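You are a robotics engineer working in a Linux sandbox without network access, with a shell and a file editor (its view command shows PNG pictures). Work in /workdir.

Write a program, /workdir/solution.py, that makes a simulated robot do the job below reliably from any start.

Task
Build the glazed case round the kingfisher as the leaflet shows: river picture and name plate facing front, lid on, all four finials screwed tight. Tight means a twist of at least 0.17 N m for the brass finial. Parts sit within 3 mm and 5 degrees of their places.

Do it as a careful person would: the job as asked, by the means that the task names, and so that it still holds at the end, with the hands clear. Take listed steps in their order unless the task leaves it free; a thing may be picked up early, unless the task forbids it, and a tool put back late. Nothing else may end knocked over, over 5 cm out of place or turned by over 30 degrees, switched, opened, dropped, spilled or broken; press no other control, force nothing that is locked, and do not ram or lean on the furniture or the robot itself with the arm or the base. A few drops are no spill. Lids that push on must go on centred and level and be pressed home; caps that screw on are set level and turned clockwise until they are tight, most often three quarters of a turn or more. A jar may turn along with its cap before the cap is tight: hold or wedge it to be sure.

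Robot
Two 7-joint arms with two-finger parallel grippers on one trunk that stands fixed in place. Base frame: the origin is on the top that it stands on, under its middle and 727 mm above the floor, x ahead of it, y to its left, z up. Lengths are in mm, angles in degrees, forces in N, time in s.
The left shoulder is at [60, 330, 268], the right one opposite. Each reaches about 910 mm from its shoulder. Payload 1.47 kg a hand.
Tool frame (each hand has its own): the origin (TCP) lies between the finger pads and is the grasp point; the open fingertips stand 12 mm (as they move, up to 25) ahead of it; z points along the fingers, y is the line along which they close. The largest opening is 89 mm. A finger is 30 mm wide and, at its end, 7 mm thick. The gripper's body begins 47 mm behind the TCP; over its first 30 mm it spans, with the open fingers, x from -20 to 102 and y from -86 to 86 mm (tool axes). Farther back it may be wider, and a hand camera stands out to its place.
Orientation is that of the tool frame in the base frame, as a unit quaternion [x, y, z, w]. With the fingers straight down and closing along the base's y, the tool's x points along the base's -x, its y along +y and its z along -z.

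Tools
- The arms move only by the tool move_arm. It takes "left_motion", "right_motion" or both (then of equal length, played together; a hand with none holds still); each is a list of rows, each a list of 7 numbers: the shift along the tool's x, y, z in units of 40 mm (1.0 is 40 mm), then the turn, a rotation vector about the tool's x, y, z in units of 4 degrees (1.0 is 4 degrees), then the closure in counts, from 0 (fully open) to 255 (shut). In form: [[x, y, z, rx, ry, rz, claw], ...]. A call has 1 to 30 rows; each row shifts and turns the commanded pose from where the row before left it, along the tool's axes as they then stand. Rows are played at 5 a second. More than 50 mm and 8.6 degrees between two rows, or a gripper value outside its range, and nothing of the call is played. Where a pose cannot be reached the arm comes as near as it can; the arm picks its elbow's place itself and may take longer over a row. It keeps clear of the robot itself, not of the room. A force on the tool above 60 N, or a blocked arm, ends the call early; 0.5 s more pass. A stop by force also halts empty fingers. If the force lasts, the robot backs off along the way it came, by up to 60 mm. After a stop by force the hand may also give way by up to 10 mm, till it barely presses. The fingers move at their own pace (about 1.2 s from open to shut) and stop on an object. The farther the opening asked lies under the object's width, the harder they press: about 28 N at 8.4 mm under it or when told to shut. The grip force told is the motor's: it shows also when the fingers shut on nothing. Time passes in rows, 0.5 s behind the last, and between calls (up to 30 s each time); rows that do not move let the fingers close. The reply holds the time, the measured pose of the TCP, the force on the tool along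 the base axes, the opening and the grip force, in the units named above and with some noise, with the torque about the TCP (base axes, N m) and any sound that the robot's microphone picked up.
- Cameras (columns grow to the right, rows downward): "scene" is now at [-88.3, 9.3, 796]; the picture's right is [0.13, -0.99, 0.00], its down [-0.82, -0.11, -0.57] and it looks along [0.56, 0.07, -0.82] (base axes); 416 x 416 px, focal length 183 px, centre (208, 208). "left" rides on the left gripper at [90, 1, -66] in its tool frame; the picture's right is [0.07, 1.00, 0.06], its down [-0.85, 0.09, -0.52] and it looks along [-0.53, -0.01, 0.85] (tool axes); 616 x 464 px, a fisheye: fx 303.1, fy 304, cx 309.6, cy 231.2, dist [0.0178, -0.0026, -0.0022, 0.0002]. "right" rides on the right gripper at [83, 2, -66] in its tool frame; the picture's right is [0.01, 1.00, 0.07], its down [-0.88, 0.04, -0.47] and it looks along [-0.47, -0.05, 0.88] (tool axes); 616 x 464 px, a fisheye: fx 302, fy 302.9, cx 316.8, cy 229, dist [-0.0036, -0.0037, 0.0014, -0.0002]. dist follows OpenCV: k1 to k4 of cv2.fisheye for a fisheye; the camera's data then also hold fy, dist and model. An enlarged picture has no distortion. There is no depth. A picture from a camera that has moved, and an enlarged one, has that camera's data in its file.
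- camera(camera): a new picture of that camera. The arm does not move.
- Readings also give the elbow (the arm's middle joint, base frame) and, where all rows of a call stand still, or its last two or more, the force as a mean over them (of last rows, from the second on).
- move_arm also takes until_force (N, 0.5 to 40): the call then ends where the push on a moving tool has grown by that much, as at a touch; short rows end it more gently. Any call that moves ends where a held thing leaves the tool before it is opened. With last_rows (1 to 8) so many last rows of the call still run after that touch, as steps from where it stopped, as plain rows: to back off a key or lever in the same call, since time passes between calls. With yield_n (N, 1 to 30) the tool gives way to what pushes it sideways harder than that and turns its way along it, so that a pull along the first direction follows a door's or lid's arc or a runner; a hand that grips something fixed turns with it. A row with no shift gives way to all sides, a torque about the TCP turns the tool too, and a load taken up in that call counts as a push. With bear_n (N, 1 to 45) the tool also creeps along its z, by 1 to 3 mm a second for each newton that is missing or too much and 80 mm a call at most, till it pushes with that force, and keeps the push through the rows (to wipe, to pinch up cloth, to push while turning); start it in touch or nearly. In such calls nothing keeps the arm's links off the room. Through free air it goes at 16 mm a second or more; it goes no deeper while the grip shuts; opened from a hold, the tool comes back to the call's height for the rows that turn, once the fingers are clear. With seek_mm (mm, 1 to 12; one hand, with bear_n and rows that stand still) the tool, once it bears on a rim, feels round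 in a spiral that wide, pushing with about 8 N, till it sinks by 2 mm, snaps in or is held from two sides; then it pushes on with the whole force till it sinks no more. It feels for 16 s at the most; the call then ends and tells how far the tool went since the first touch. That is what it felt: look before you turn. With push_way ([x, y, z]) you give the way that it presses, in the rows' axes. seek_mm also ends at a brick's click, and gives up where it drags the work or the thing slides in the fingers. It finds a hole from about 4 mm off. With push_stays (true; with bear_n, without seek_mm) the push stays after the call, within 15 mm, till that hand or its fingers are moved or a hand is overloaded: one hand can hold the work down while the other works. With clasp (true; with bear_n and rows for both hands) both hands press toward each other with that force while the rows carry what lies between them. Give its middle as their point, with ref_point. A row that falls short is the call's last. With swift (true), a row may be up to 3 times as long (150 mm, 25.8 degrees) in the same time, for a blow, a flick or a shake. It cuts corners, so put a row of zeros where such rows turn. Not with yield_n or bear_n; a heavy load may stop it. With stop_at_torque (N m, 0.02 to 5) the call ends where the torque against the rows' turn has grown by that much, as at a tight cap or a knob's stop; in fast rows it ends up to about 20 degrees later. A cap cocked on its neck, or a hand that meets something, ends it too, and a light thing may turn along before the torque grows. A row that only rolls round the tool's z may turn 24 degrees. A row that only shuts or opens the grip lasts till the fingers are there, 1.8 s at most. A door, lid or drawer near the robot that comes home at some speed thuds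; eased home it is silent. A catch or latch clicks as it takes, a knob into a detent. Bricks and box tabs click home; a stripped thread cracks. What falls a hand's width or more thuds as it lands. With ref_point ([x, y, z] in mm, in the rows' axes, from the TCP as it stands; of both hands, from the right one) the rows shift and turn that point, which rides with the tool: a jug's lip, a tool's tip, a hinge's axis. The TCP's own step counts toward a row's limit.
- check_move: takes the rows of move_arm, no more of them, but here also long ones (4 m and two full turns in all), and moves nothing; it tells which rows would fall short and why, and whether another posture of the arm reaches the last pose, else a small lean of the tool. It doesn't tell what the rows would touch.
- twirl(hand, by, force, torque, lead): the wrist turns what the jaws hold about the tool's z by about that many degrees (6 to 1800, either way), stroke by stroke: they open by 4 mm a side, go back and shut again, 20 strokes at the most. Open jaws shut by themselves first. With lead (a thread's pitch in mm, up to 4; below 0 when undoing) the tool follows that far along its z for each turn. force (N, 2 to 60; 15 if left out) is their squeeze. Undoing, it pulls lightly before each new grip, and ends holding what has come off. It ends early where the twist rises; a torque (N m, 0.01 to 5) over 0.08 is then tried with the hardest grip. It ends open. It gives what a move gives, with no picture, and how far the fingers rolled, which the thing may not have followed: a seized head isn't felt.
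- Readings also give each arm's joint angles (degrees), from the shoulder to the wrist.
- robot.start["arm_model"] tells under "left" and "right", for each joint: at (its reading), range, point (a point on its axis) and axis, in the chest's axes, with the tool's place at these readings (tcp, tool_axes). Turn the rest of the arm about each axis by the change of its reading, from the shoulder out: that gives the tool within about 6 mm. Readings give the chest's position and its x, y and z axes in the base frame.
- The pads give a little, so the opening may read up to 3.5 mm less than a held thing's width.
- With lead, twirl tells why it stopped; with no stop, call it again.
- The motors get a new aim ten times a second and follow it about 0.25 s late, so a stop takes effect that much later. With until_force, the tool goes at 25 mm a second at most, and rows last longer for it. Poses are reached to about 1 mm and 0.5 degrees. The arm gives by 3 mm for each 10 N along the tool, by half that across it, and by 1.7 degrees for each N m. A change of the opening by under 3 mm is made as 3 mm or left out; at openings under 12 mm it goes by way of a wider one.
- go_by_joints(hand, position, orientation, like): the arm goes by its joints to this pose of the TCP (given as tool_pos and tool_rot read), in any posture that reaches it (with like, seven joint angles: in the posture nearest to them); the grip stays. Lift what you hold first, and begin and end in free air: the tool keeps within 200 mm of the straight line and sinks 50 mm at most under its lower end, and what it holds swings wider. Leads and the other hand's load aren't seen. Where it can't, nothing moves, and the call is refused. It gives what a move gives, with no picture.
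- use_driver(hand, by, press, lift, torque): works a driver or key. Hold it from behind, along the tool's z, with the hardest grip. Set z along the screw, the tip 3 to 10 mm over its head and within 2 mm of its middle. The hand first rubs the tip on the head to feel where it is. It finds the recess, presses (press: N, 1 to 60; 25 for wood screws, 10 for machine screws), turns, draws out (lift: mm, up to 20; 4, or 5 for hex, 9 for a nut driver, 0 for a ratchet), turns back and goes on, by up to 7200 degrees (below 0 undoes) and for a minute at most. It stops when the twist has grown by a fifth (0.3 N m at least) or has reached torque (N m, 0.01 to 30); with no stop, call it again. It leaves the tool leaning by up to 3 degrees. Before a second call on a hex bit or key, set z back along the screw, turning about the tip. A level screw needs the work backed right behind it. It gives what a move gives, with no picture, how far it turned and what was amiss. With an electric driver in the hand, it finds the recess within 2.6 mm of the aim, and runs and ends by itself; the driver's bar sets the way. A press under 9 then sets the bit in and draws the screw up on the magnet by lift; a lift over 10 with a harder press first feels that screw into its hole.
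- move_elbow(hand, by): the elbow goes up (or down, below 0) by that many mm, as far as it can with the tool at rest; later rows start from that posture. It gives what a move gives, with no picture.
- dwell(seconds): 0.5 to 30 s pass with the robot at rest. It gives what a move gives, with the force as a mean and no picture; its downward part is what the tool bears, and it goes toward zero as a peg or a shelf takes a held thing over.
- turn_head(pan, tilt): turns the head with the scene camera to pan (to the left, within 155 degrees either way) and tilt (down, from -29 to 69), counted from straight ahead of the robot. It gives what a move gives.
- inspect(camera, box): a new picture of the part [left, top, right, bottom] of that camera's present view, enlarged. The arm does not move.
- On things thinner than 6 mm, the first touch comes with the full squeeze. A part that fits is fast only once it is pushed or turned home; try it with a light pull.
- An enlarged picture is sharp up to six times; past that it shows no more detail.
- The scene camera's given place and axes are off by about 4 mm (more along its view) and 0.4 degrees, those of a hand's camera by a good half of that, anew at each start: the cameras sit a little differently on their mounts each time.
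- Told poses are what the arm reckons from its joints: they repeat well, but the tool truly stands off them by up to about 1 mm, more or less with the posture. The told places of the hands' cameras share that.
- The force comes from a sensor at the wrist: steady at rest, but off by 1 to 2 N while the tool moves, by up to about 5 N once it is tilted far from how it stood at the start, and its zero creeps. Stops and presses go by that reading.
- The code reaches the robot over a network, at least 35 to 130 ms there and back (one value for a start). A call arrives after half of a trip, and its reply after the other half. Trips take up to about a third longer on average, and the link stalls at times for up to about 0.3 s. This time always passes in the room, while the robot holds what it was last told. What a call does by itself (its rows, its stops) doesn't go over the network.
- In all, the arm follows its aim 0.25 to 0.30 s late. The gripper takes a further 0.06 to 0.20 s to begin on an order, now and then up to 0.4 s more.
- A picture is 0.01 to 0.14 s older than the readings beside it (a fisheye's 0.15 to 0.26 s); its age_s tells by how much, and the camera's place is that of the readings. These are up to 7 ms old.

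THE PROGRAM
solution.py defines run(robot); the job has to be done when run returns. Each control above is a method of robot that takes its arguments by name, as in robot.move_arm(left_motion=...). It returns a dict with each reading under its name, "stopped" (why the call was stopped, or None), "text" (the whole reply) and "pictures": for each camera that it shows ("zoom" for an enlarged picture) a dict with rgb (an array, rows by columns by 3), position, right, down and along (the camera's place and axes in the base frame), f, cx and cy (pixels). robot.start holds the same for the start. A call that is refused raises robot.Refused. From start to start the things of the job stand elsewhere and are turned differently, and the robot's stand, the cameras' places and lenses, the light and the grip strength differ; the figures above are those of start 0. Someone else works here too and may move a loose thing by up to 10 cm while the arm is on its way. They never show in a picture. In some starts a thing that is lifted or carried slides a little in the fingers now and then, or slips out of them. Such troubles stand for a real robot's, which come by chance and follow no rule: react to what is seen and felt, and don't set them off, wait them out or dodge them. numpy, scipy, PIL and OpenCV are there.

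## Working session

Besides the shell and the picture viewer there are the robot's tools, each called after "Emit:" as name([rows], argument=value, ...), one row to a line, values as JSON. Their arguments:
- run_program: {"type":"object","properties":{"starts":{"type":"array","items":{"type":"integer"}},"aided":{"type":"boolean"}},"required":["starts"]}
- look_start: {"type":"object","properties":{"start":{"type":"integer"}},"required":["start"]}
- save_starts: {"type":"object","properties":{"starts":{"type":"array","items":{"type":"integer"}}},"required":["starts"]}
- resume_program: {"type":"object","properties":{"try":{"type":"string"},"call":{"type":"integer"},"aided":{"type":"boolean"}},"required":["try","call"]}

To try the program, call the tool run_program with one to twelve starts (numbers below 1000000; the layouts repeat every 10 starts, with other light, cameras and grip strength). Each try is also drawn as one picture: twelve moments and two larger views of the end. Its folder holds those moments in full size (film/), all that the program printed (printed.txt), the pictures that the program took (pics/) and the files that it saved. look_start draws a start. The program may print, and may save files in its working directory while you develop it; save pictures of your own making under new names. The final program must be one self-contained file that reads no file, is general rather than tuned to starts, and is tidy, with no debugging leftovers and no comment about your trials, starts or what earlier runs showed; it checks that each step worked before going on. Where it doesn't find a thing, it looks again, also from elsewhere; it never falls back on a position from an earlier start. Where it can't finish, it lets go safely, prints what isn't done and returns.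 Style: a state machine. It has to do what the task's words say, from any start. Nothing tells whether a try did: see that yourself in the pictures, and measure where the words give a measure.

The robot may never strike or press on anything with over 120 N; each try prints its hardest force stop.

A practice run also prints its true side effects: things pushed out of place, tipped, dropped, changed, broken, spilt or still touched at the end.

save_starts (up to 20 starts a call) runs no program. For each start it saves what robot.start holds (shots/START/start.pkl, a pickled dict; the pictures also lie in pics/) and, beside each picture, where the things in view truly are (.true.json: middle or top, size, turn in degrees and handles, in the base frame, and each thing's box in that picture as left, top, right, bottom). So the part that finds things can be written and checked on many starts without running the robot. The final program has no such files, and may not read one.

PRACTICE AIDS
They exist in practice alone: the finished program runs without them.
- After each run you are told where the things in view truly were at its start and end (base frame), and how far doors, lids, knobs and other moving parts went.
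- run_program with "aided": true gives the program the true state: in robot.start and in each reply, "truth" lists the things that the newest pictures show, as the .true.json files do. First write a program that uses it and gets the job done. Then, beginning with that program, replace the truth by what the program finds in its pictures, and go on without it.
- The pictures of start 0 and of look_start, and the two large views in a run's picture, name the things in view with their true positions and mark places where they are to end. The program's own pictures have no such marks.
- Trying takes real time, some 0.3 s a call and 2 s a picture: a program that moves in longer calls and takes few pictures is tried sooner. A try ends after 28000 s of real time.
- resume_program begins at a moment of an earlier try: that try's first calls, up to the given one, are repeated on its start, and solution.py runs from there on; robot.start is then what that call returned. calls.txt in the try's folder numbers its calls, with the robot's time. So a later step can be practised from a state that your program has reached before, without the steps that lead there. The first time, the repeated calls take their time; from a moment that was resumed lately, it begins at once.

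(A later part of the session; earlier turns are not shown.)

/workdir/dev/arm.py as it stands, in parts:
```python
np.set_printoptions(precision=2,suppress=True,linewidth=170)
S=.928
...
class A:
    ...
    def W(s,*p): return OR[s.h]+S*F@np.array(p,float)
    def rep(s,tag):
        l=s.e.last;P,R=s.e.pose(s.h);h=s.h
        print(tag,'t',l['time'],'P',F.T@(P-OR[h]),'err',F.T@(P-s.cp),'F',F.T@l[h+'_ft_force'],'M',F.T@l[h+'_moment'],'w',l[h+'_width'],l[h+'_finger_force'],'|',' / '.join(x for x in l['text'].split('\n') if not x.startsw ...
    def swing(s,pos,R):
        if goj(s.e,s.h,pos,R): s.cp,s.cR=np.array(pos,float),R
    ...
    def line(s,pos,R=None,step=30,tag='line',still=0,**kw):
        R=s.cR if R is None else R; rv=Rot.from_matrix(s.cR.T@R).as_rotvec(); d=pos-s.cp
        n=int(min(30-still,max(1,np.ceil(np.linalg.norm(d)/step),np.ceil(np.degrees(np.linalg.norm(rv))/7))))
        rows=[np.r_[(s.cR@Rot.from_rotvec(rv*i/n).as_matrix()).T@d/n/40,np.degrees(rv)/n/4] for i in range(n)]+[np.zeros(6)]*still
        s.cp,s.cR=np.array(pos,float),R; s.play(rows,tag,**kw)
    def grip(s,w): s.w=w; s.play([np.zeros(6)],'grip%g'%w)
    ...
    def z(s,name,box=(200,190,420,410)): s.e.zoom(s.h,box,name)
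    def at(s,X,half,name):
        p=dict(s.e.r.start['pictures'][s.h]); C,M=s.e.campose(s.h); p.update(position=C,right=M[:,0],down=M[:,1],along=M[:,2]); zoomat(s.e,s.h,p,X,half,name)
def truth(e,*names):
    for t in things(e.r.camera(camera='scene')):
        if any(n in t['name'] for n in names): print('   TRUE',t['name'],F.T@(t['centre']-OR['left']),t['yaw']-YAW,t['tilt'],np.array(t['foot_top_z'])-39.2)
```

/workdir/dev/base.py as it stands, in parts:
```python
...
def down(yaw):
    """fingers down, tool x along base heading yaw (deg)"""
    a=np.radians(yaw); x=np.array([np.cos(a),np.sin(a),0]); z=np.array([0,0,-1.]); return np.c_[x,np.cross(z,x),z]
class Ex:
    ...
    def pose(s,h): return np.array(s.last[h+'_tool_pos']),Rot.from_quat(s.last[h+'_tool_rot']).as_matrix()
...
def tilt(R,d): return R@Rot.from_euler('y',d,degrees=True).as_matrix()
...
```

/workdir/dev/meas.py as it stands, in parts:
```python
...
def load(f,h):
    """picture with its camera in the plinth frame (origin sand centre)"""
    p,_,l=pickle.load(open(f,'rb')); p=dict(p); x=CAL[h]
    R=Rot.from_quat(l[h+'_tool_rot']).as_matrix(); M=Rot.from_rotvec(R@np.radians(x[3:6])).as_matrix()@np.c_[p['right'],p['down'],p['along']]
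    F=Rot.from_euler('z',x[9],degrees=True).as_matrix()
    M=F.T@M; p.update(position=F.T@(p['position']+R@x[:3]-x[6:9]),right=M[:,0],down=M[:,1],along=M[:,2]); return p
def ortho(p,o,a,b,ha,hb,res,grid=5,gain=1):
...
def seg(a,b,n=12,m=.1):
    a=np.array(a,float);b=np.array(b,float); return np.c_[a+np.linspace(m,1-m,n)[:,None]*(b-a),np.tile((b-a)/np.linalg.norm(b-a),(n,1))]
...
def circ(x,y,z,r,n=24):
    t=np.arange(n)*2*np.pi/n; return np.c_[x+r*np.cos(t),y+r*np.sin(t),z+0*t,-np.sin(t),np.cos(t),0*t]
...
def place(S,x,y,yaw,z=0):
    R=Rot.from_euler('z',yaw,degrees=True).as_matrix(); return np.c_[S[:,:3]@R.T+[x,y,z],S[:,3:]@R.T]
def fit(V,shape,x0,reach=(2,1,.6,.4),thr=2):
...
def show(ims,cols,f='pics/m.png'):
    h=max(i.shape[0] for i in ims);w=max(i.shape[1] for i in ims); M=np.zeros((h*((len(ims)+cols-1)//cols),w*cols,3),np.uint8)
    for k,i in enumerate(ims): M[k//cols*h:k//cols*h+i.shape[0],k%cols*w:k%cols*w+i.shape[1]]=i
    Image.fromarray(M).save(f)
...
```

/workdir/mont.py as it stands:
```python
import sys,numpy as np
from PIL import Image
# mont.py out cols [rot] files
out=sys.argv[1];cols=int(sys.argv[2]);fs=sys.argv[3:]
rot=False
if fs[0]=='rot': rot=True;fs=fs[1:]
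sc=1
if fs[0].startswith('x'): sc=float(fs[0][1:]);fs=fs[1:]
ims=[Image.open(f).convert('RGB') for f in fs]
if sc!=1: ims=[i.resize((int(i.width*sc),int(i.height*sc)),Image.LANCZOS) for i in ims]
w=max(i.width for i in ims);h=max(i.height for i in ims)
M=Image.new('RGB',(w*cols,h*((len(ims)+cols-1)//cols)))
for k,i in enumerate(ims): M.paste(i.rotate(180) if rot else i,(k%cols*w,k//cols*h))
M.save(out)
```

```bash
cd /workdir/runs/008_start7; cut -c1-330 printed.txt
```

```text
goj left [350. 450. 400.] True [-22. -30.   0. 116.  -0.  93.  -2.] [-23. -30.   0. 116.   0.  93.  -3.] err [ 0.2  0.  -0.6] [0.11 0.02 0.08] dt 3.5 None
===== plate
goj right [ 241. -257.  260.] True [ 22. -60.   0. 155.   0.  85. 158.] [ 21. -60.   1. 155.   1.  85. 157.] err [-0.1 -0.2  0.1] [-0.11 -0.04  0.15] dt 6.6 None
grip19 t 11.9 P [-344.82  -70.51  220.7 ] err [-0.17 -0.17  0.1 ] F [0.35 0.08 0.1 ] M [-0.01  0.06  0.  ] w 19.2 0.1 | 
line t 14.5 P [-345.46  -70.31   29.2 ] err [-0.8   0.03 -0.02] F [-0.15  0.28  0.3 ] M [-0.05 -0.02  0.  ] w 19.2 0.1 | 
line t 15.9 P [-342.26  -71.89   17.2 ] err [ 2.4  -1.55  7.98] F [-0.07 -0.07  0.3 ] M [ 0.01 -0.02  0.  ] w 19.2 0.1 | right hand out of reach, approached as far as the arm can: row 3 (row 3: joint 4, 7 at its end (1 is at the shoulder); short by 8.0 mm and 0.0 degrees)
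grip0 t 17.5 P [-343.26  -71.2    16.9 ] err [ 1.4  -0.85  7.68] F [ 0.36 -0.21  0.4 ] M [0.02 0.06 0.  ] w 4.8 26.2 | 
hold t 18.8 P [-343.19  -71.27   16.9 ] err [ 1.47 -0.92  7.68] F [ 0.35 -0.07  0.1 ] M [0.01 0.05 0.  ] w 4.8 26.2 | 
line t 20.8 P [-342.97  -71.33   31.8 ] err [ 1.69 -0.99  7.58] F [-0.14 -0.    0.1 ] M [-0.01 -0.02  0.  ] w 4.8 26.6 | 
hold t 22.0 P [-343.05  -71.26   31.6 ] err [ 1.61 -0.92  7.38] F [-0.14 -0.   -0.1 ] M [ 0.   -0.01  0.  ] w 4.8 26.1 | 
line t 24.2 P [-341.69  -72.31  258.9 ] err [ 2.97 -1.96  8.3 ] F [-0.07  0.07 -0.2 ] M [-0.02 -0.01  0.  ] w 4.8 25.8 | 
   TRUE kingfisher name plate [-332.29  -72.53  225.  ] -180.2 2 [210.8 238.8]
goj right [497.  -9. 290.] True [36. 13.  0. 91.  0. 76. -8.] [35. 13.  1. 91. -0. 76. -7.] err [-0.2 -0.  -0.4] [ 0.04 -0.11  0.3 ] dt 4.6 None
line t 37.7 P [ 11.18 -71.62  43.5 ] err [ 0.05 -0.07 -0.46] F [-0.    0.14  0.3 ] M [-0.03 -0.    0.  ] w 4.8 26.1 | 
hold t 39.0 P [ 11.11 -71.69  43.6 ] err [-0.02 -0.15 -0.36] F [-0.5   0.21  0.4 ] M [-0.04 -0.04  0.  ] w 4.8 26.4 | 
line t 41.2 P [ 11.11 -71.69  40.6 ] err [-0.02 -0.15 10.64] F [-0.08  0.35  1.2 ] M [-0.05  0.05  0.  ] w 4.8 26.1 | stopped in row 6 (right hand): the force on the tool changed by as much as was asked; the commanded pose now lies on the row's line, as far along as the tool got
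hold t 42.4 P [ 11.11 -71.69  40.6 ] err [0. 0. 0.] F [0.07 0.07 0.7 ] M [-0.01  0.05  0.  ] w 4.8 26.5 | 
seek t 59.7 P [  7.08 -71.4   37.7 ] err [-4.04  0.3  -2.9 ] F [ 0.99 -5.29  5.7 ] M [-0.15  0.12  0.51] w 5.3 26.1 | the right tool went since the first touch: [-3.5, -2.6, -2.6]
bear t 61.3 P [  7.08 -71.4   37.7 ] err [0. 0. 0.] F [-1.27 -5.04  9.5 ] M [-0.11  0.18  0.3 ] w 4.8 25.8 | 
grip17 t 63.1 P [  6.66 -71.54  37.6 ] err [-0.42 -0.15 -0.1 ] F [ 0.08 -0.35  0.2 ] M [0.04 0.01 0.  ] w 16.8 0.1 | 
line t 65.1 P [ 10.   -67.82 215.1 ] err [-1.14  3.73 -5.5 ] F [ 0.21 -0.07  0.3 ] M [-0.01  0.04  0.  ] w 16.8 0.2 | 
   TRUE case plinth [-2.93 -9.23 51.  ] -1.2000000000000028 0 [-35.2 136.8]
   TRUE kingfisher name plate [ -4.15 -73.6    5.  ] -1.2000000000000028 0 [-8.2 18.8]
goj right [ 420. -190.  300.] True [ -8. -22.   0. 140.  57.  76.  65.] [ -7. -22.  -1. 140.  57.  76.  65.] err [-0.1 -0.2  0. ] [-0.12  0.03  0.22] dt 2.4 None
===== pebble
goj left [714. 215. 260.] True [10. 27.  0. 80. -1. 59.  5.] [10. 27.  1. 79. -2. 60.  5.] err [-0.1 -1.1 -0.3] [-0.03 -0.19 -0.02] dt 1.9 None
grip47 t 71.0 P [322.68 -61.69 220.9 ] err [ 0.37 -0.16 -0.1 ] F [-1.35  0.19 -0.2 ] M [-0.04 -0.2   0.05] w 47.5 0.1 | 
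line t 73.0 P [322.83 -62.25  23.6 ] err [ 0.52 -0.72  0.14] F [-1.07  0.34  0.2 ] M [-0.07 -0.14  0.03] w 47.5 0.0 | 
line t 74.5 P [322.05 -61.62   3.2 ] err [-0.27 -0.09 -0.26] F [-1.49  0.47 -0.2 ] M [-0.08 -0.21  0.03] w 47.5 0.0 | 
grip0 t 76.3 P [322.12 -61.55   3.5 ] err [-0.2  -0.02  0.04] F [-1.28  0.55  0.1 ] M [-0.06 -0.21  0.04] w 33.1 27.9 | 
hold t 77.5 P [322.12 -61.55   3.5 ] err [-0.2  -0.02  0.04] F [-1.21  0.34  0.1 ] M [-0.05 -0.21  0.03] w 33.1 27.5 | 
line t 79.5 P [322.4  -61.83  18.4 ] err [ 0.09 -0.3  -0.06] F [-1.2  0.2 -0.3] M [-0.05 -0.16  0.03] w 33.1 27.9 | 
hold t 80.7 P [322.4  -61.83  18.1 ] err [ 0.09 -0.3  -0.36] F [-1.06  0.2  -0.2 ] M [-0.03 -0.15  0.03] w 33.1 27.6 | 
line t 83.1 P [322.33 -61.48 251.3 ] err [0.01 0.05 0.3 ] F [-1.14  0.41  0.1 ] M [-0.05 -0.14  0.04] w 33.1 27.6 | 
   TRUE river pebble [324.55 -64.06 231.  ] -13.200000000000003 0 [216.8 244.8]
goj left [480. 130. 300.] True [ 23. -13.   0. 122.   6.  57. -25.] [ 22. -13.   1. 122.   6.  58. -25.] err [-0.5 -0.2 -0.6] [-0.04 -0.02 -0.16] dt 2.2 None
goj left [417.   2. 290.] True [ 42.  -9.   0. 121.   1.  54.  -4.] [ 40.  -9.   2. 121.   1.  54.  -4.] err [ 0.4  0.8 -0.1] [-0.03 -0.03 -0.27] dt 2.4 None
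line t 97.5 P [-38.46  -6.76  37.2 ] err [ 0.52  0.51 -0.53] F [-0.36  0.21 -0.1 ] M [-0.03 -0.05  0.02] w 33.1 27.8 | 
hold t 98.8 P [-38.39  -6.69  37.2 ] err [ 0.58  0.58 -0.53] F [-0.36  0.35 -0.1 ] M [-0.05 -0.04  0.02] w 33.1 27.5 | 
line t 101.2 P [-38.66  -7.54  33.9 ] err [ 0.31 -0.28 10.17] F [-0.64  0.34  0.5 ] M [-0.02 -0.08  0.03] w 33.1 27.4 | stopped in row 7 (left hand): the force on the tool changed by as much as was asked; the commanded pose now lies on the row's line, as far along as the tool got
hold t 102.4 P [-39.31  -6.77  33.8 ] err [-0.65  0.77 -0.1 ] F [-0.64  0.2   0.1 ] M [-0.01 -0.07  0.03] w 33.1 27.2 | 
seek t 106.3 P [-41.14  -7.5   27.7 ] err [-2.48  0.04 -6.2 ] F [-0.99 -0.01  0.8 ] M [ 0.07 -0.12  0.05] w 33.1 27.6 | the left tool went since the first touch: [-3.0, -0.2, -6.3] / stopped in row 5 (left hand): it sank and bears again, or is held from two sides; the commanded pose is now the measured one
bear t 107.9 P [-41.13  -8.21  27.5 ] err [ 0.01 -0.71 -0.2 ] F [-1.37  7.19  9.8 ] M [ 0.28 -0.12  0.06] w 33.1 28.4 | 
grip45 t 110.0 P [-41.06  -8.14  27.5 ] err [0.07 0.07 0.  ] F [-0.78 -0.08 -0.2 ] M [ 0.   -0.08  0.03] w 44.9 0.0 | 
line t 112.0 P [-39.53  -5.86 217.  ] err [-0.56  1.41 -4.  ] F [-0.99  0.13 -0.2 ] M [-0.03 -0.12  0.06] w 44.9 0.0 | 
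   TRUE case plinth [-2.93 -9.23 51.  ] -1.2000000000000028 0 [-35.2 136.8]
   TRUE river pebble [-41.07 -12.6    6.  ] -51.2 0 [-8.2 19.8]
===== reed
goj left [666. 173. 260.] True [ 12.  15.   0. 100.  12.  46. -31.] [ 12.  15.   0. 100.  12.  45. -30.] err [-0.5 -1.   0.2] [-0.    0.17 -0.1 ] dt 2.2 None
grip27 t 116.2 P [258.35 -58.41 220.6 ] err [-0.44  0.27 -0.4 ] F [-0.86  0.55  0.1 ] M [-0.08 -0.11  0.05] w 26.9 0.1 | 
line t 118.2 P [259.  -58.9  28.2] err [ 0.2  -0.21  0.79] F [-0.99  0.13  0.1 ] M [-0.03 -0.12  0.07] w 26.9 0.0 | 
line t 119.7 P [260.21 -59.52  12.5 ] err [ 1.41 -0.83  5.09] F [-1.5   1.32  6.6 ] M [-0.07 -0.14  0.07] w 26.9 0.1 | 
grip0 t 121.5 P [260.07 -59.52  12.4 ] err [ 1.27 -0.83  4.99] F [-1.57  1.25  6.9 ] M [-0.08 -0.13  0.06] w 13.7 27.5 | 
hold t 122.7 P [260.07 -59.52  12.4 ] err [ 1.27 -0.83  4.99] F [-1.64  1.04  6.9 ] M [-0.08 -0.14  0.06] w 13.7 27.6 | 
line t 124.6 P [258.42 -58.06  22.9 ] err [-0.38  0.63  0.49] F [-0.65  0.63  0.1 ] M [-0.09 -0.08  0.04] w 13.7 27.4 | 
hold t 125.9 P [258.64 -58.27  23.  ] err [-0.16  0.42  0.59] F [-0.65  0.63  0.  ] M [-0.09 -0.09  0.05] w 13.7 27.8 | 
line t 128.1 P [258.85 -58.19 251.  ] err [0.05 0.49 0.  ] F [-0.78  0.2   0.3 ] M [-0.03 -0.11  0.05] w 13.7 27.8 | 
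   TRUE reed tuft [259.49 -63.56 255.  ] -11.200000000000003 1 [208.8 301.8]
goj left [480. 130. 300.] True [ 35.  -7.   0. 116. -23.  69.  88.] [ 32.  -7.   3. 116. -23.  68.  87.] err [ 0.  -0.4  0.1] [-0.1   0.1   0.16] dt 3.7 None
goj left [457.  80. 290.] True [ 42.  -4.   0. 114. -23.  70.  94.] [ 35.  -4.   7. 114. -23.  70.  94.] err [-0.4 -0.6  0. ] [-0.01  0.13  0.29] dt 1.3 None
line t 142.2 P [43.75 20.69 42.8 ] err [-0.36  0.28  1.12] F [-2.08  1.74  4.6 ] M [ 0.04 -0.29 -0.01] w 13.7 27.7 | 
hold t 143.5 P [43.55 20.06 41.4 ] err [-0.57 -0.36 -0.28] F [-1.9  -0.95  1.  ] M [-0.1  -0.21 -0.04] w 13.7 27.8 | 
line t 145.7 P [43.06 19.55 38.6 ] err [-1.06 -0.86 10.92] F [-2.51 -2.72 -0.7 ] M [-0.16 -0.19 -0.03] w 13.7 27.9 | stopped in row 6 (left hand): the force on the tool changed by as much as was asked; the commanded pose now lies on the row's line, as far along as the tool got
hold t 146.9 P [43.27 19.91 39.  ] err [0.21 0.36 0.4 ] F [-1.87 -2.93  0.7 ] M [-0.17 -0.24 -0.04] w 13.7 27.9 | 
seek t 164.5 P [47.59 19.19 34.7 ] err [ 4.53 -0.36 -3.9 ] F [ 0.77 -4.23  8.4 ] M [-0.19 -0.43 -0.03] w 13.7 27.4 | the left tool went since the first touch: [2.9, 2.3, -0.2]
bear t 166.1 P [47.59 19.33 34.7 ] err [-0.    0.14  0.  ] F [-0.91 -0.93 11.8 ] M [-0.07 -0.45 -0.02] w 13.7 28.1 | 
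grip25 t 167.9 P [47.52 19.55 34.8 ] err [-0.07  0.21  0.1 ] F [-2.26  0.11  0.5 ] M [-0.03 -0.32 -0.02] w 24.5 0.1 | 
line t 169.9 P [ 43.95  21.9  214.2 ] err [-0.17  1.48 -6.8 ] F [-1.83 -0.31 -0.1 ] M [ 0.02 -0.25  0.  ] w 24.5 0.0 | 
   TRUE case plinth [ 2.01 -8.46 51.  ] -1.2000000000000028 0 [-35.2 136.8]
   TRUE reed tuft [52.54 19.12 38.  ] 67.8 0 [-8.2 84.8]
===== kingfisher
goj left [616. 116. 260.] True [21. 24.  0. 80.  0. 76. 65.] [19. 24.  2. 79. -1. 76. 66.] err [ 0.9  0.3 -0.5] [-0.15  0.06 -0.11] dt 1.7 None
grip45 t 172.9 P [183.13 -64.62 220.9 ] err [ 0.31 -0.31 -0.1 ] F [-0.85  0.27  0.  ] M [-0.04 -0.13 -0.01] w 45.6 0.1 | 
line t 174.8 P [183.05 -64.13  70.  ] err [ 0.23  0.18 -0.98] F [-0.5   0.49 -0.2 ] M [-0.1  -0.07  0.01] w 45.6 0.0 | 
line t 176.3 P [182.69 -63.92  50.5 ] err [-0.12  0.39 -0.48] F [-0.64  0.34 -0.3 ] M [-0.05 -0.08  0.  ] w 45.6 0.0 | 
grip0 t 178.1 P [182.62 -63.85  50.9 ] err [-0.19  0.46 -0.08] F [-0.57  0.56  0.1 ] M [-0.03 -0.08 -0.01] w 30.0 28.0 | 
hold t 179.3 P [182.62 -63.85  50.9 ] err [-0.19  0.46 -0.08] F [-0.57  0.56  0.1 ] M [-0.03 -0.07  0.  ] w 30.0 28.2 | 
line t 181.3 P [183.27 -64.48  65.4 ] err [ 0.45 -0.17 -0.58] F [-0.92  0.34 -0.8 ] M [-0.07 -0.14 -0.01] w 30.0 27.6 | 
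hold t 182.5 P [183.19 -64.27  65.6 ] err [ 0.38  0.04 -0.38] F [-0.78  0.2  -0.5 ] M [-0.05 -0.11  0.  ] w 30.0 27.6 | 
line t 184.5 P [182.49 -64.7  250.4 ] err [-0.32 -0.39 -0.6 ] F [-0.77 -0.36 -1.4 ] M [ 0.05 -0.11  0.  ] w 30.0 27.6 | 
   TRUE kingfisher [172.53 -65.48 226.  ] 0.7999999999999972 0 [167.8 283.8]
   TRUE kingfisher name plate [  0.07 -72.13   5.  ] -1.2000000000000028 0 [-8.2 18.8]
goj left [480. 130. 300.] True [ 25.  -3.   0. 108.   0.  75.  70.] [ 22.  -3.   4. 108.   0.  75.  70.] err [-0.1 -0.4 -0.2] [-0.11 -0.04  0.04] dt 2.1 None
goj left [446.  40. 290.] True [ 37.   1.   0. 106.   0.  73.  81.] [ 27.   1.  10. 106.  -0.  73.  81.] err [ 0.3  0.2 -0.4] [-0.11 -0.04  0.04] dt 2.2 None
line t 196.9 P [ 8.54 -0.16 83.9 ] err [ 0.19 -0.16 -0.02] F [-0.57  0.42 -1.  ] M [-0.06 -0.08  0.  ] w 30.0 28.2 | 
hold t 198.2 P [ 8.61 -0.09 83.9 ] err [ 0.26 -0.09 -0.02] F [-0.43  0.42 -1.  ] M [-0.07 -0.06  0.  ] w 30.0 28.0 | 
line t 202.3 P [ 8.54 -0.16 69.8 ] err [ 0.19 -0.16  1.88] F [-0.36  0.63  2.3 ] M [ 0.01 -0.06 -0.01] w 30.0 28.4 | 
hold t 203.6 P [ 8.61 -0.09 69.8 ] err [ 0.26 -0.09  1.88] F [-0.36  0.35  2.6 ] M [-0.01 -0.07 -0.01] w 30.0 27.5 | 
bear t 205.2 P [ 9.76 -0.78 69.5 ] err [ 1.4  -0.78  1.58] F [0.38 2.83 9.3 ] M [ 0.04 -0.13 -0.02] w 30.0 27.4 | 
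grip43 t 207.2 P [ 9.82 -0.43 69.4 ] err [ 0.07  0.35 -0.1 ] F [-1.21  0.62 -0.4 ] M [-0.11 -0.16  0.  ] w 42.7 0.1 | 
line t 209.1 P [  8.25   0.82 215.6 ] err [-0.1   0.82 -5.4 ] F [-1.06  0.06 -0.7 ] M [-0.02 -0.15 -0.01] w 42.7 0.1 | 
   TRUE case plinth [ 2.01 -8.46 51.  ] -1.2000000000000028 0 [-35.2 136.8]
   TRUE kingfisher [-0.22 -0.71 45.  ] 0.7999999999999972 0 [-13.2 102.8]
   TRUE kingfisher name plate [  0.07 -72.13   5.  ] -1.2000000000000028 0 [-8.2 18.8]
```

```bash
cd /workdir/runs/008_start7; python3 ../../mont.py ../../pics/m.png 4 x0.7 plate1.png pebble1.png reed1.png kingfisher1.png plate2.png pebble3.png reed3.png kingfisher3.png plate4.png pebble4.png reed4.png kingfisher4.png; ls -l --time-style=full-iso pics | head -20
```

```text
total 15196
-rw-r--r-- 1 agent agent    272 1970-01-01 00:00:00.000000000 +0000 000_left.json
-rw-r--r-- 1 agent agent 410495 1970-01-01 00:00:00.000000000 +0000 000_left.png
-rw-r--r-- 1 agent agent    275 1970-01-01 00:00:00.000000000 +0000 000_right.json
-rw-r--r-- 1 agent agent 458790 1970-01-01 00:00:00.000000000 +0000 000_right.png
-rw-r--r-- 1 agent agent    189 1970-01-01 00:00:00.000000000 +0000 000_scene.json
-rw-r--r-- 1 agent agent 296623 1970-01-01 00:00:00.000000000 +0000 000_scene.png
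-rw-r--r-- 1 agent agent    194 1970-01-01 00:00:00.000000000 +0000 008_zoom.json
-rw-r--r-- 1 agent agent 536941 1970-01-01 00:00:00.000000000 +0000 008_zoom.png
-rw-r--r-- 1 agent agent    193 1970-01-01 00:00:00.000000000 +0000 011_zoom.json
-rw-r--r-- 1 agent agent 533309 1970-01-01 00:00:00.000000000 +0000 011_zoom.png
-rw-r--r-- 1 agent agent    194 1970-01-01 00:00:00.000000000 +0000 016_zoom.json
-rw-r--r-- 1 agent agent 561207 1970-01-01 00:00:00.000000000 +0000 016_zoom.png
-rw-r--r-- 1 agent agent    191 1970-01-01 00:00:00.000000000 +0000 017_scene.json
-rw-r--r-- 1 agent agent 299888 1970-01-01 00:00:00.000000000 +0000 017_scene.png
-rw-r--r-- 1 agent agent    195 1970-01-01 00:00:00.000000000 +0000 022_zoom.json
-rw-r--r-- 1 agent agent 528578 1970-01-01 00:00:00.000000000 +0000 022_zoom.png
-rw-r--r-- 1 agent agent    198 1970-01-01 00:00:00.000000000 +0000 028_zoom.json
-rw-r--r-- 1 agent agent 528690 1970-01-01 00:00:00.000000000 +0000 028_zoom.png
-rw-r--r-- 1 agent agent    191 1970-01-01 00:00:00.000000000 +0000 032_scene.json
```

View /workdir/pics/m.png

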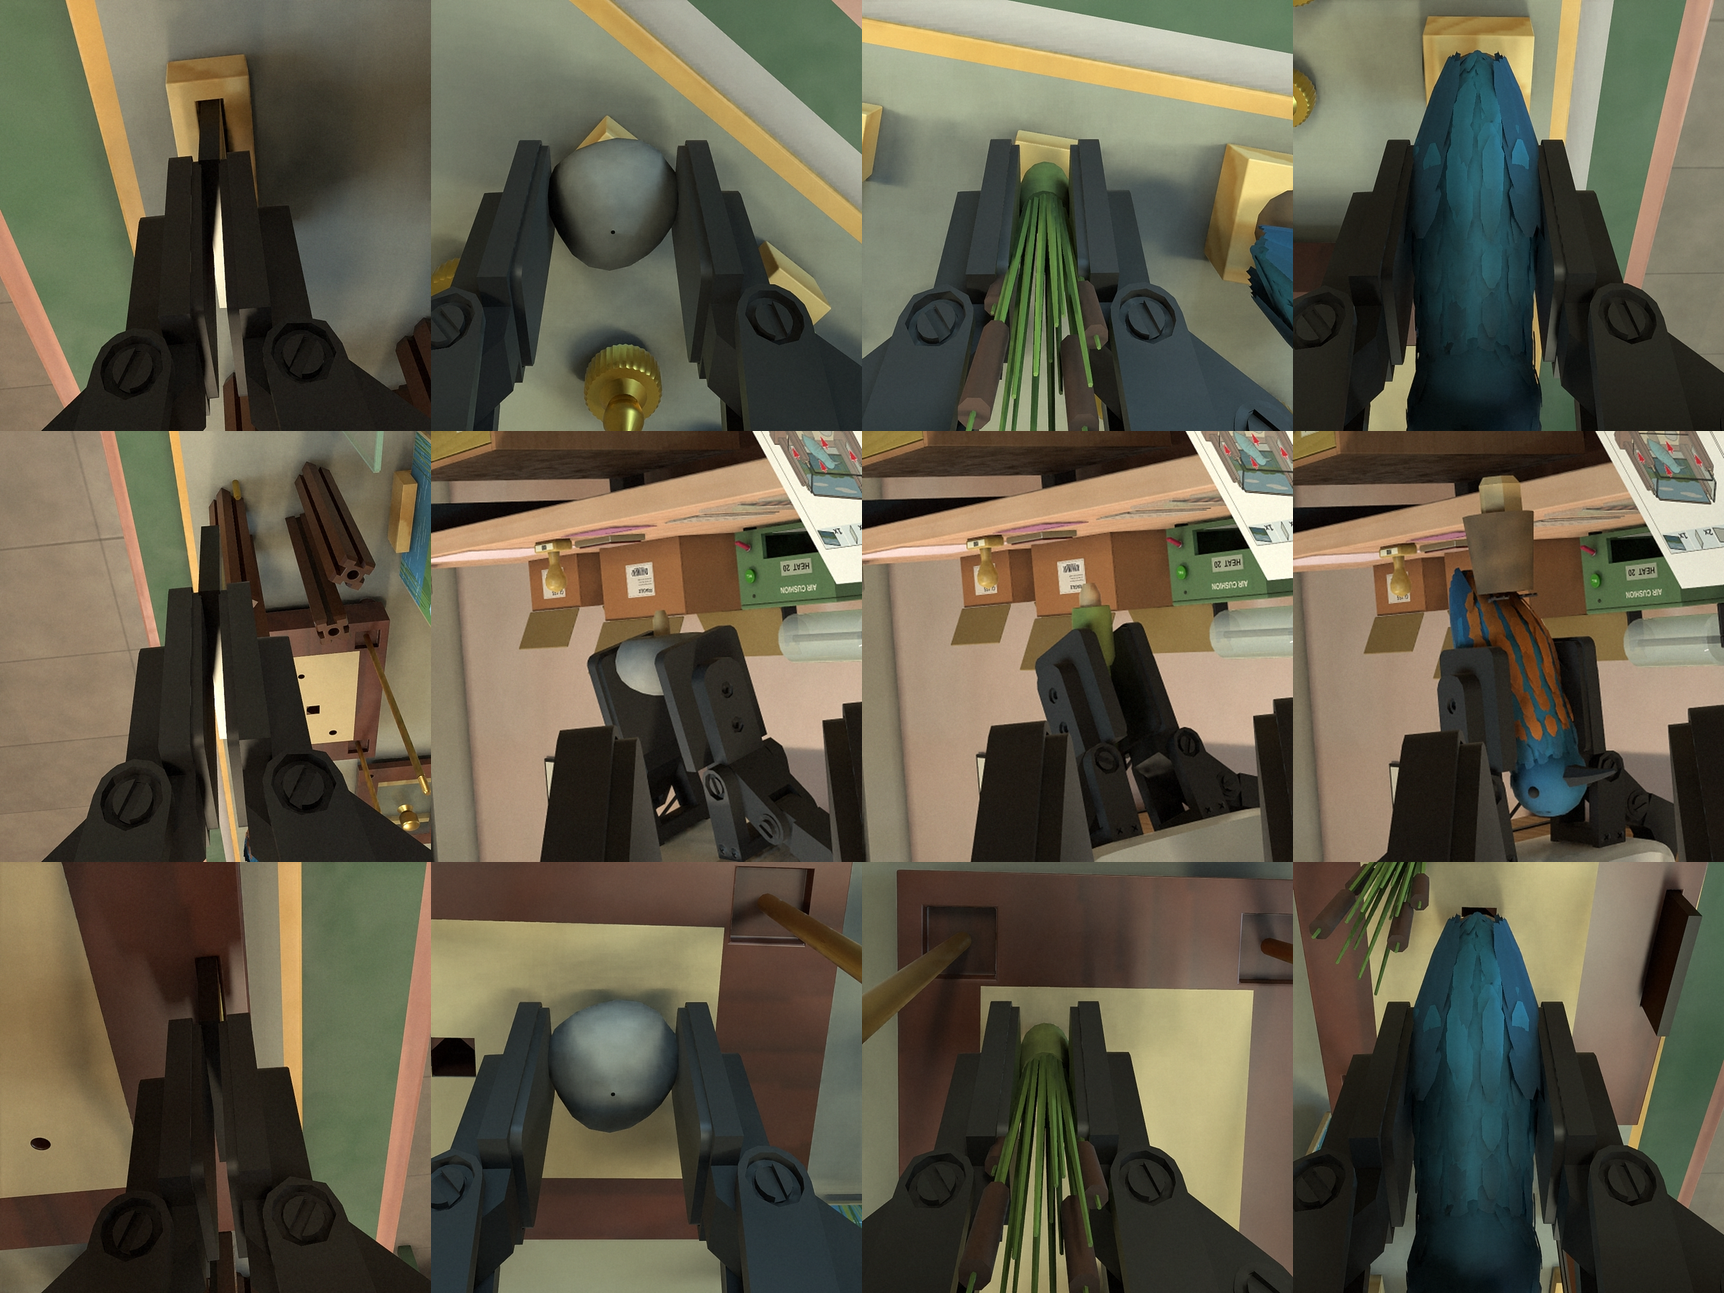

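```bash
cd /workdir; cat > dev/m3.py <<'E'
from meas import *
Rr=lambda n:load(f'runs/007_start7/{n}.pkl','right');L=lambda n:load(f'runs/007_start7/{n}.pkl','left')
Pi=[Rr(f'cpil{k}') for k in range(3)]+[Rr(f'cpane{k}') for k in range(3)]
F=Rot.from_euler('z',44.2,degrees=True).as_matrix()
def pil(x,e):
    S=np.vstack([seg((x[4],3.5,0),(x[4],9,0),5),seg((x[4],-3.5,0),(x[4],-9,0),5)])
    return np.vstack([place(S,x[0],x[1],x[3]+90*k,x[2]) for k in range(4)]+[circ(x[0],x[1],x[2],3.6)])
for c,y in (([356,-125],-136),([331,-162],99),([310,-99],-125),([271,-124],16)):
    p=F.T@(np.r_[c,0]-[439.3,34.3,0]); b=fit(Pi,lambda x,e:circ(*x,3.6),[p[0],p[1],91],reach=(1.5,1,.5))
    print(p,fit(Pi,pil,[*b,y-44.2,9.5],reach=(1,.5)))
V=[L(f'a{n}{k}') for n in('king','reed','peb','fin') for k in range(5)]
for c in ([173,9],[223,-2],[283,-8],[335,-10]):
    print(fit(V,lambda x,e:circ(x[0],x[1],-24.5,11.4,48),c,reach=(8,6,4,2,1,.6)))
show([ortho(L('areed0'),(290,-10,-24.5),X,Y,80,40,.2),ortho(L('areed4'),(290,-10,-24.5),X,Y,80,40,.2)],1)
E
python3 dev/m3.py
```

```text
  n 115 of 144 med 0.151
  n 265 of 384 med 0.098
[-170.78  -56.13    0.  ] [-172.    -55.16   93.45 -180.08    9.08]
  n 117 of 144 med 0.168
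  n 286 of 384 med 0.128
[-214.49  -65.23    0.  ] [-215.53  -64.32   92.14   55.01    9.03]
  n 117 of 144 med 0.204
  n 302 of 384 med 0.176
[-185.63   -5.42    0.  ] [-186.44   -6.38   91.87 -169.33    9.14]
  n 118 of 144 med 0.223
  n 314 of 384 med 0.143
[-231.02    3.85    0.  ] [-230.53    3.45   93.05  -28.43    9.06]
  n 372 of 960 med 0.196
[173.94   9.29]
  n 458 of 960 med 0.197
[223.16  -2.77]
  n 275 of 960 med 0.176
[275.69 -11.32]
  n 228 of 960 med 0.164
[332.93  -5.75]
```

View /workdir/pics/m.png

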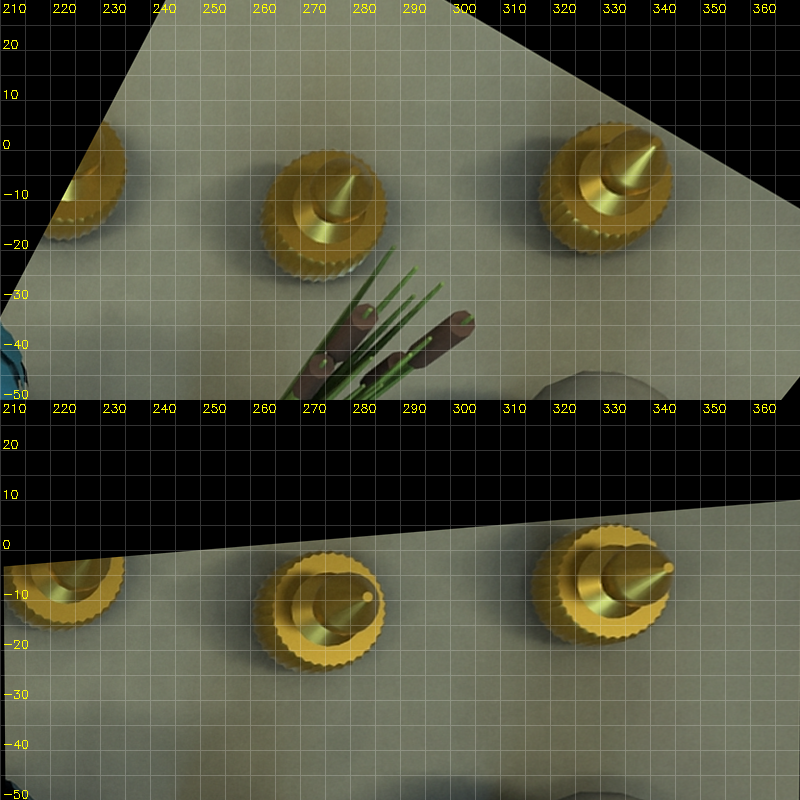

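```bash
cd /workdir; python3 - <<'E'
s=open('dev/arm.py').read()
s=s.replace("print(tag,'t',l['time'],","now=time.time(); dt=now-getattr(s.e,'clock',now); s.e.clock=now\n        print(tag,'t',l['time'],'r%.0f'%dt,").replace("precision=2","precision=1").replace("F.T@l[h+'_moment']","10*F.T@l[h+'_moment']")
open('dev/arm.py','w').write(s)
E
cat > dev/e6.py <<'E'
def run(robot):
    e=Ex(robot); L=A(e,'left'); R=A(e,'right')
    L.swing(np.array([350,450,400.]),down(20))
    def job(a,name,src,dst,hs,hd,width,entry,high,pics=True,release=True,lift=25):
        print('=====',name); Rs=down(YAW+hs); Rd=down(YAW+hd)
        ps=a.W(*np.array(src)/S)+UP*25; pd=a.W(*np.array(dst)/S)+UP*25
        a.swing(np.r_[ps[:2],250],Rs); a.w=width+12
        a.line(ps+UP*35); a.line(ps,step=8,until_force=6); a.grip(0)
        if pics: a.z(name+'1')
        a.line(ps+UP*lift,step=6); a.line(np.r_[ps[:2],high],step=45)
        a.swing(np.r_[pd[:2],high],Rd)
        a.line(pd+UP*(entry+4),step=20)
        if pics: a.z(name+'2',(130,60,490,420))
        a.line(pd-UP*3,step=5,until_force=6)
        if pics: a.z(name+'3')
        if not release: return pd
        a.grip(width+12); a.line(np.r_[a.cp[:2],250]); truth(e,name[:4],'plinth')
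    job(R,'pillar0',(-172,-55.2,65),(78.9,-48.25,94.5),0,0,20.4,142,335)
    job(R,'pillar1',(-215.5,-64.3,65),(78.9,48.25,94.5),55,0,20.4,142,335,False)
    job(R,'pillar2',(-186.4,-6.4,65),(-78.9,48.25,94.5),10.7,0,20.4,142,335,False)
    job(R,'pillar3',(-230.5,3.5,65),(-78.9,-48.25,94.5),-28.4,0,20.4,142,335,False)
    job(R,'backdrop',(-195,83,69),(0,48.25,99),0,0,3,120,335)
    job(R,'narrow0',(-339.3,8.3,69),(78.9,0,99),0,90,3,120,335)
    job(R,'narrow1',(-339.3,82.5,69),(-78.9,0,99),0,90,3,120,335,False)
    job(R,'wide',(-232,152,69),(0,-48.25,99),0,0,3,120,335)
    R.swing(np.array([400,-230,330.]),tilt(down(-100),-45))
    job(L,'lid',(250.1,121.05,-15),(0,0,134),0,0,20.5,18,260)
    for k,(s,d) in enumerate([((173.9,9.3),(-78.9,-48.25)),((223.2,-2.8),(78.9,-48.25))]):
        pd=job(L,'finial%d'%k,(*s,-32.7),(*d,129),0,0,24,10,260,k==0,False,5)
        R.at(pd-UP*25,52,'fs%d'%k)
        for i in range(3):
            e.last=robot.twirl(hand='left',by=720,lead=1.0,torque=0.2,force=20); L.rep('twirl'); print(e.last['stopped'])
            R.at(pd-UP*25,52,'ft%d%d'%(k,i))
            if e.last['stopped']: break
        L.cp,L.cR=e.pose('left'); L.w=36; L.line(np.r_[L.cp[:2],250]); truth(e,'fini','plinth','lid')
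E
cat dev/base.py dev/kin.py dev/arm.py dev/e6.py > solution.py
```

```text
(no output)
```

Emit:
run_program(starts=[7], aided=true)

```text
start 7: the program ran to its end; ended at 532 s after 164 calls; force stops 0; side effects: halcyon bird on the floor; picture: runs/009_start7/film.png
truly, at the start (base frame, mm): case plinth middle [445.0, 30.0, 90.0], turned 44.0 degrees; grooved pillar middle [356.0, -125.0, 67.0], turned -136.0 degrees; grooved pillar middle [331.0, -162.0, 67.0], turned 99.0 degrees; grooved pillar middle [310.0, -99.0, 67.0], turned -125.0 degrees; grooved pillar middle [271.0, -124.0, 67.0], turned 16.0 degrees; painted backdrop middle [240.0, -39.0, 68.0], turned 44.0 degrees; narrow pane middle [138.0, -140.0, 68.0], turned 44.0 degrees; narrow pane middle [189.0, -193.0, 68.0], turned 44.0 degrees; wide pane middle [165.0, -16.0, 68.0], turned 44.0 degrees; kingfisher middle [608.0, 108.0, 65.0], turned 44.0 degrees; reed tuft middle [671.0, 170.0, 55.0], turned 32.0 degrees; river pebble middle [718.0, 215.0, 23.0], turned 31.0 degrees; kingfisher name plate middle [250.0, -248.0, 22.0], turned -136.0 degrees; case lid middle [535.0, 296.0, 26.0], turned 44.0 degrees; brass finial middle [559.0, 162.0, 17.0], turned 159.0 degrees; brass finial middle [602.0, 188.0, 17.0], turned -10.0 degrees
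truly, at the end (base frame, mm): case plinth middle [446.0, 29.0, 90.0], turned 44.0 degrees; grooved pillar middle [531.0, 55.0, 97.0], turned -134.0 degrees; grooved pillar middle [331.0, -163.0, 67.0], turned 101.0 degrees; grooved pillar middle [350.0, 14.0, 97.0], turned -134.0 degrees; grooved pillar middle [389.0, -102.0, 14.0], turned 139.0 degrees; painted backdrop middle [407.0, 70.0, 99.0], turned 44.0 degrees; narrow pane middle [141.0, -141.0, 68.0], turned 44.0 degrees; narrow pane middle [495.0, 90.0, 99.0], turned 134.0 degrees; wide pane middle [475.0, 0.0, 99.0], turned 44.0 degrees; kingfisher middle [813.0, -62.0, -714.0], turned -42.0 degrees; reed tuft middle [671.0, 170.0, 55.0], turned 32.0 degrees; river pebble middle [718.0, 215.0, 23.0], turned 31.0 degrees; kingfisher name plate middle [250.0, -248.0, 22.0], turned -136.0 degrees; case lid middle [441.0, 35.0, 175.0], turned 44.0 degrees; brass finial middle [418.0, -55.0, 180.0], turned 154.0 degrees; brass finial middle [531.0, 55.0, 180.0], turned 57.0 degrees
0.7 -0.1] w 35.3 0.0 | 
   TRUE case plinth [-0.1 -7.8 51. ] -0.20000000000000284 0 [-35.2 136.8]
   TRUE case lid [  1.2  -0.7 136. ] -0.20000000000000284 0 [119.8 150.8]
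   TRUE brass finial [-78.8 -48.5 141. ] 106.8 0 [127.8 153.8]
   TRUE brass finial [223.3  -3.2 -22. ] -54.2 0 [-35.2  -9.2]
===== finial1
goj left [602. 188. 250.] True [15. 17.  0. 92.  0. 71. 59.] [14. 17.  0. 92.  0. 72. 59.] err [-0.  -0.2  0.9] [ 0.2 -0.2  0. ] dt 3.7 None
line t 369.3 r6 P [223.   -3.1  27.7] err [-0.2 -0.3  0.4] F [-0.3 -0.3 -0.9] M [ 0.4 -0.3  0. ] w 35.3 0.1 | 
line t 371.4 r2 P [223.1  -3.4  -7. ] err [-0.1 -0.6  0.7] F [-0.3 -0.3 -0.6] M [ 0.1 -0.4  0. ] w 35.3 0.0 | 
grip0 t 372.8 r3 P [222.9  -2.8  -6.9] err [-0.3 -0.   0.8] F [-0.8 -0.1 -0.5] M [ 0.  -0.7  0. ] w 24.0 27.7 | 
line t 373.6 r2 P [222.7  -2.7  -2. ] err [-0.5  0.1  0.7] F [-0.3  0.3 -1.5] M [-0.4 -0.3  0. ] w 24.0 27.8 | 
line t 376.0 r3 P [223.1  -2.5 220.7] err [-0.1  0.3 -0.3] F [-0.4  0.2 -1. ] M [-0.3 -0.4  0. ] w 24.0 27.8 | 
goj left [530.  55. 260.] True [30. 13.  0. 95.  0. 72. 75.] [30. 13.  1. 95. -0. 71. 75.] err [-0.4 -0.3 -0.8] [0.1 0.  0.1] dt 1.3 None
line t 378.6 r4 P [ 78.7 -48.8 167.9] err [-0.2 -0.6 -0.1] F [-0.5 -0.1 -0.8] M [ 0.1 -0.5  0. ] w 24.0 27.8 | 
line t 380.0 r4 P [ 78.6 -48.5 161.3] err [-0.3 -0.2 10.3] F [-0.6  0.1 -0.3] M [-0.3 -0.9  0. ] w 24.0 28.1 | stopped in row 4 (left hand): the force on the tool changed by as much as was asked; the commanded pose now lies on the row's line, as far along as the tool got
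twirl t 421.6 r90 P [ 79.4 -49.  159.3] err [ 0.8 -0.5 -2. ] F [-0.4 -0.  -0.6] M [-0.1 -0.6  0. ] w 36.0 0.1 | fingers rolled: 720.0 / strokes: 5
None
twirl t 472.2 r106 P [ 80.1 -48.8 157.7] err [ 1.5 -0.3 -3.6] F [-0.5 -0.1 -0.5] M [ 0.1 -0.6 -0.1] w 36.0 0.0 | fingers rolled: 720.0 / strokes: 5
None
twirl t 530.4 r128 P [ 80.2 -48.9 156.2] err [ 1.6 -0.4 -5.1] F [-0.5  0.1 -0.4] M [-0.1 -0.6  0. ] w 36.0 0.1 | fingers rolled: 650.0 / strokes: 6 / stopped: the twist at the wrist rose to the torque asked for
the twist at the wrist rose to the torque asked for
line t 531.8 r2 P [ 79.6 -48.7 211.1] err [-0.6  0.1  0.1] F [-0.6 -0.  -0.9] M [-0.1 -0.8  0. ] w 36.0 0.0 | 
   TRUE case plinth [ 0.6 -8.5 51. ] -0.20000000000000284 0 [-35.2 136.8]
   TRUE case lid [  1.2  -0.7 136. ] -0.20000000000000284 0 [119.8 150.8]
   TRUE brass finial [-78.  -49.2 141. ] 109.8 0 [127.8 153.8]
   TRUE brass finial [ 79.7 -49.1 141. ] 12.799999999999997 0 [127.8 153.8]
```

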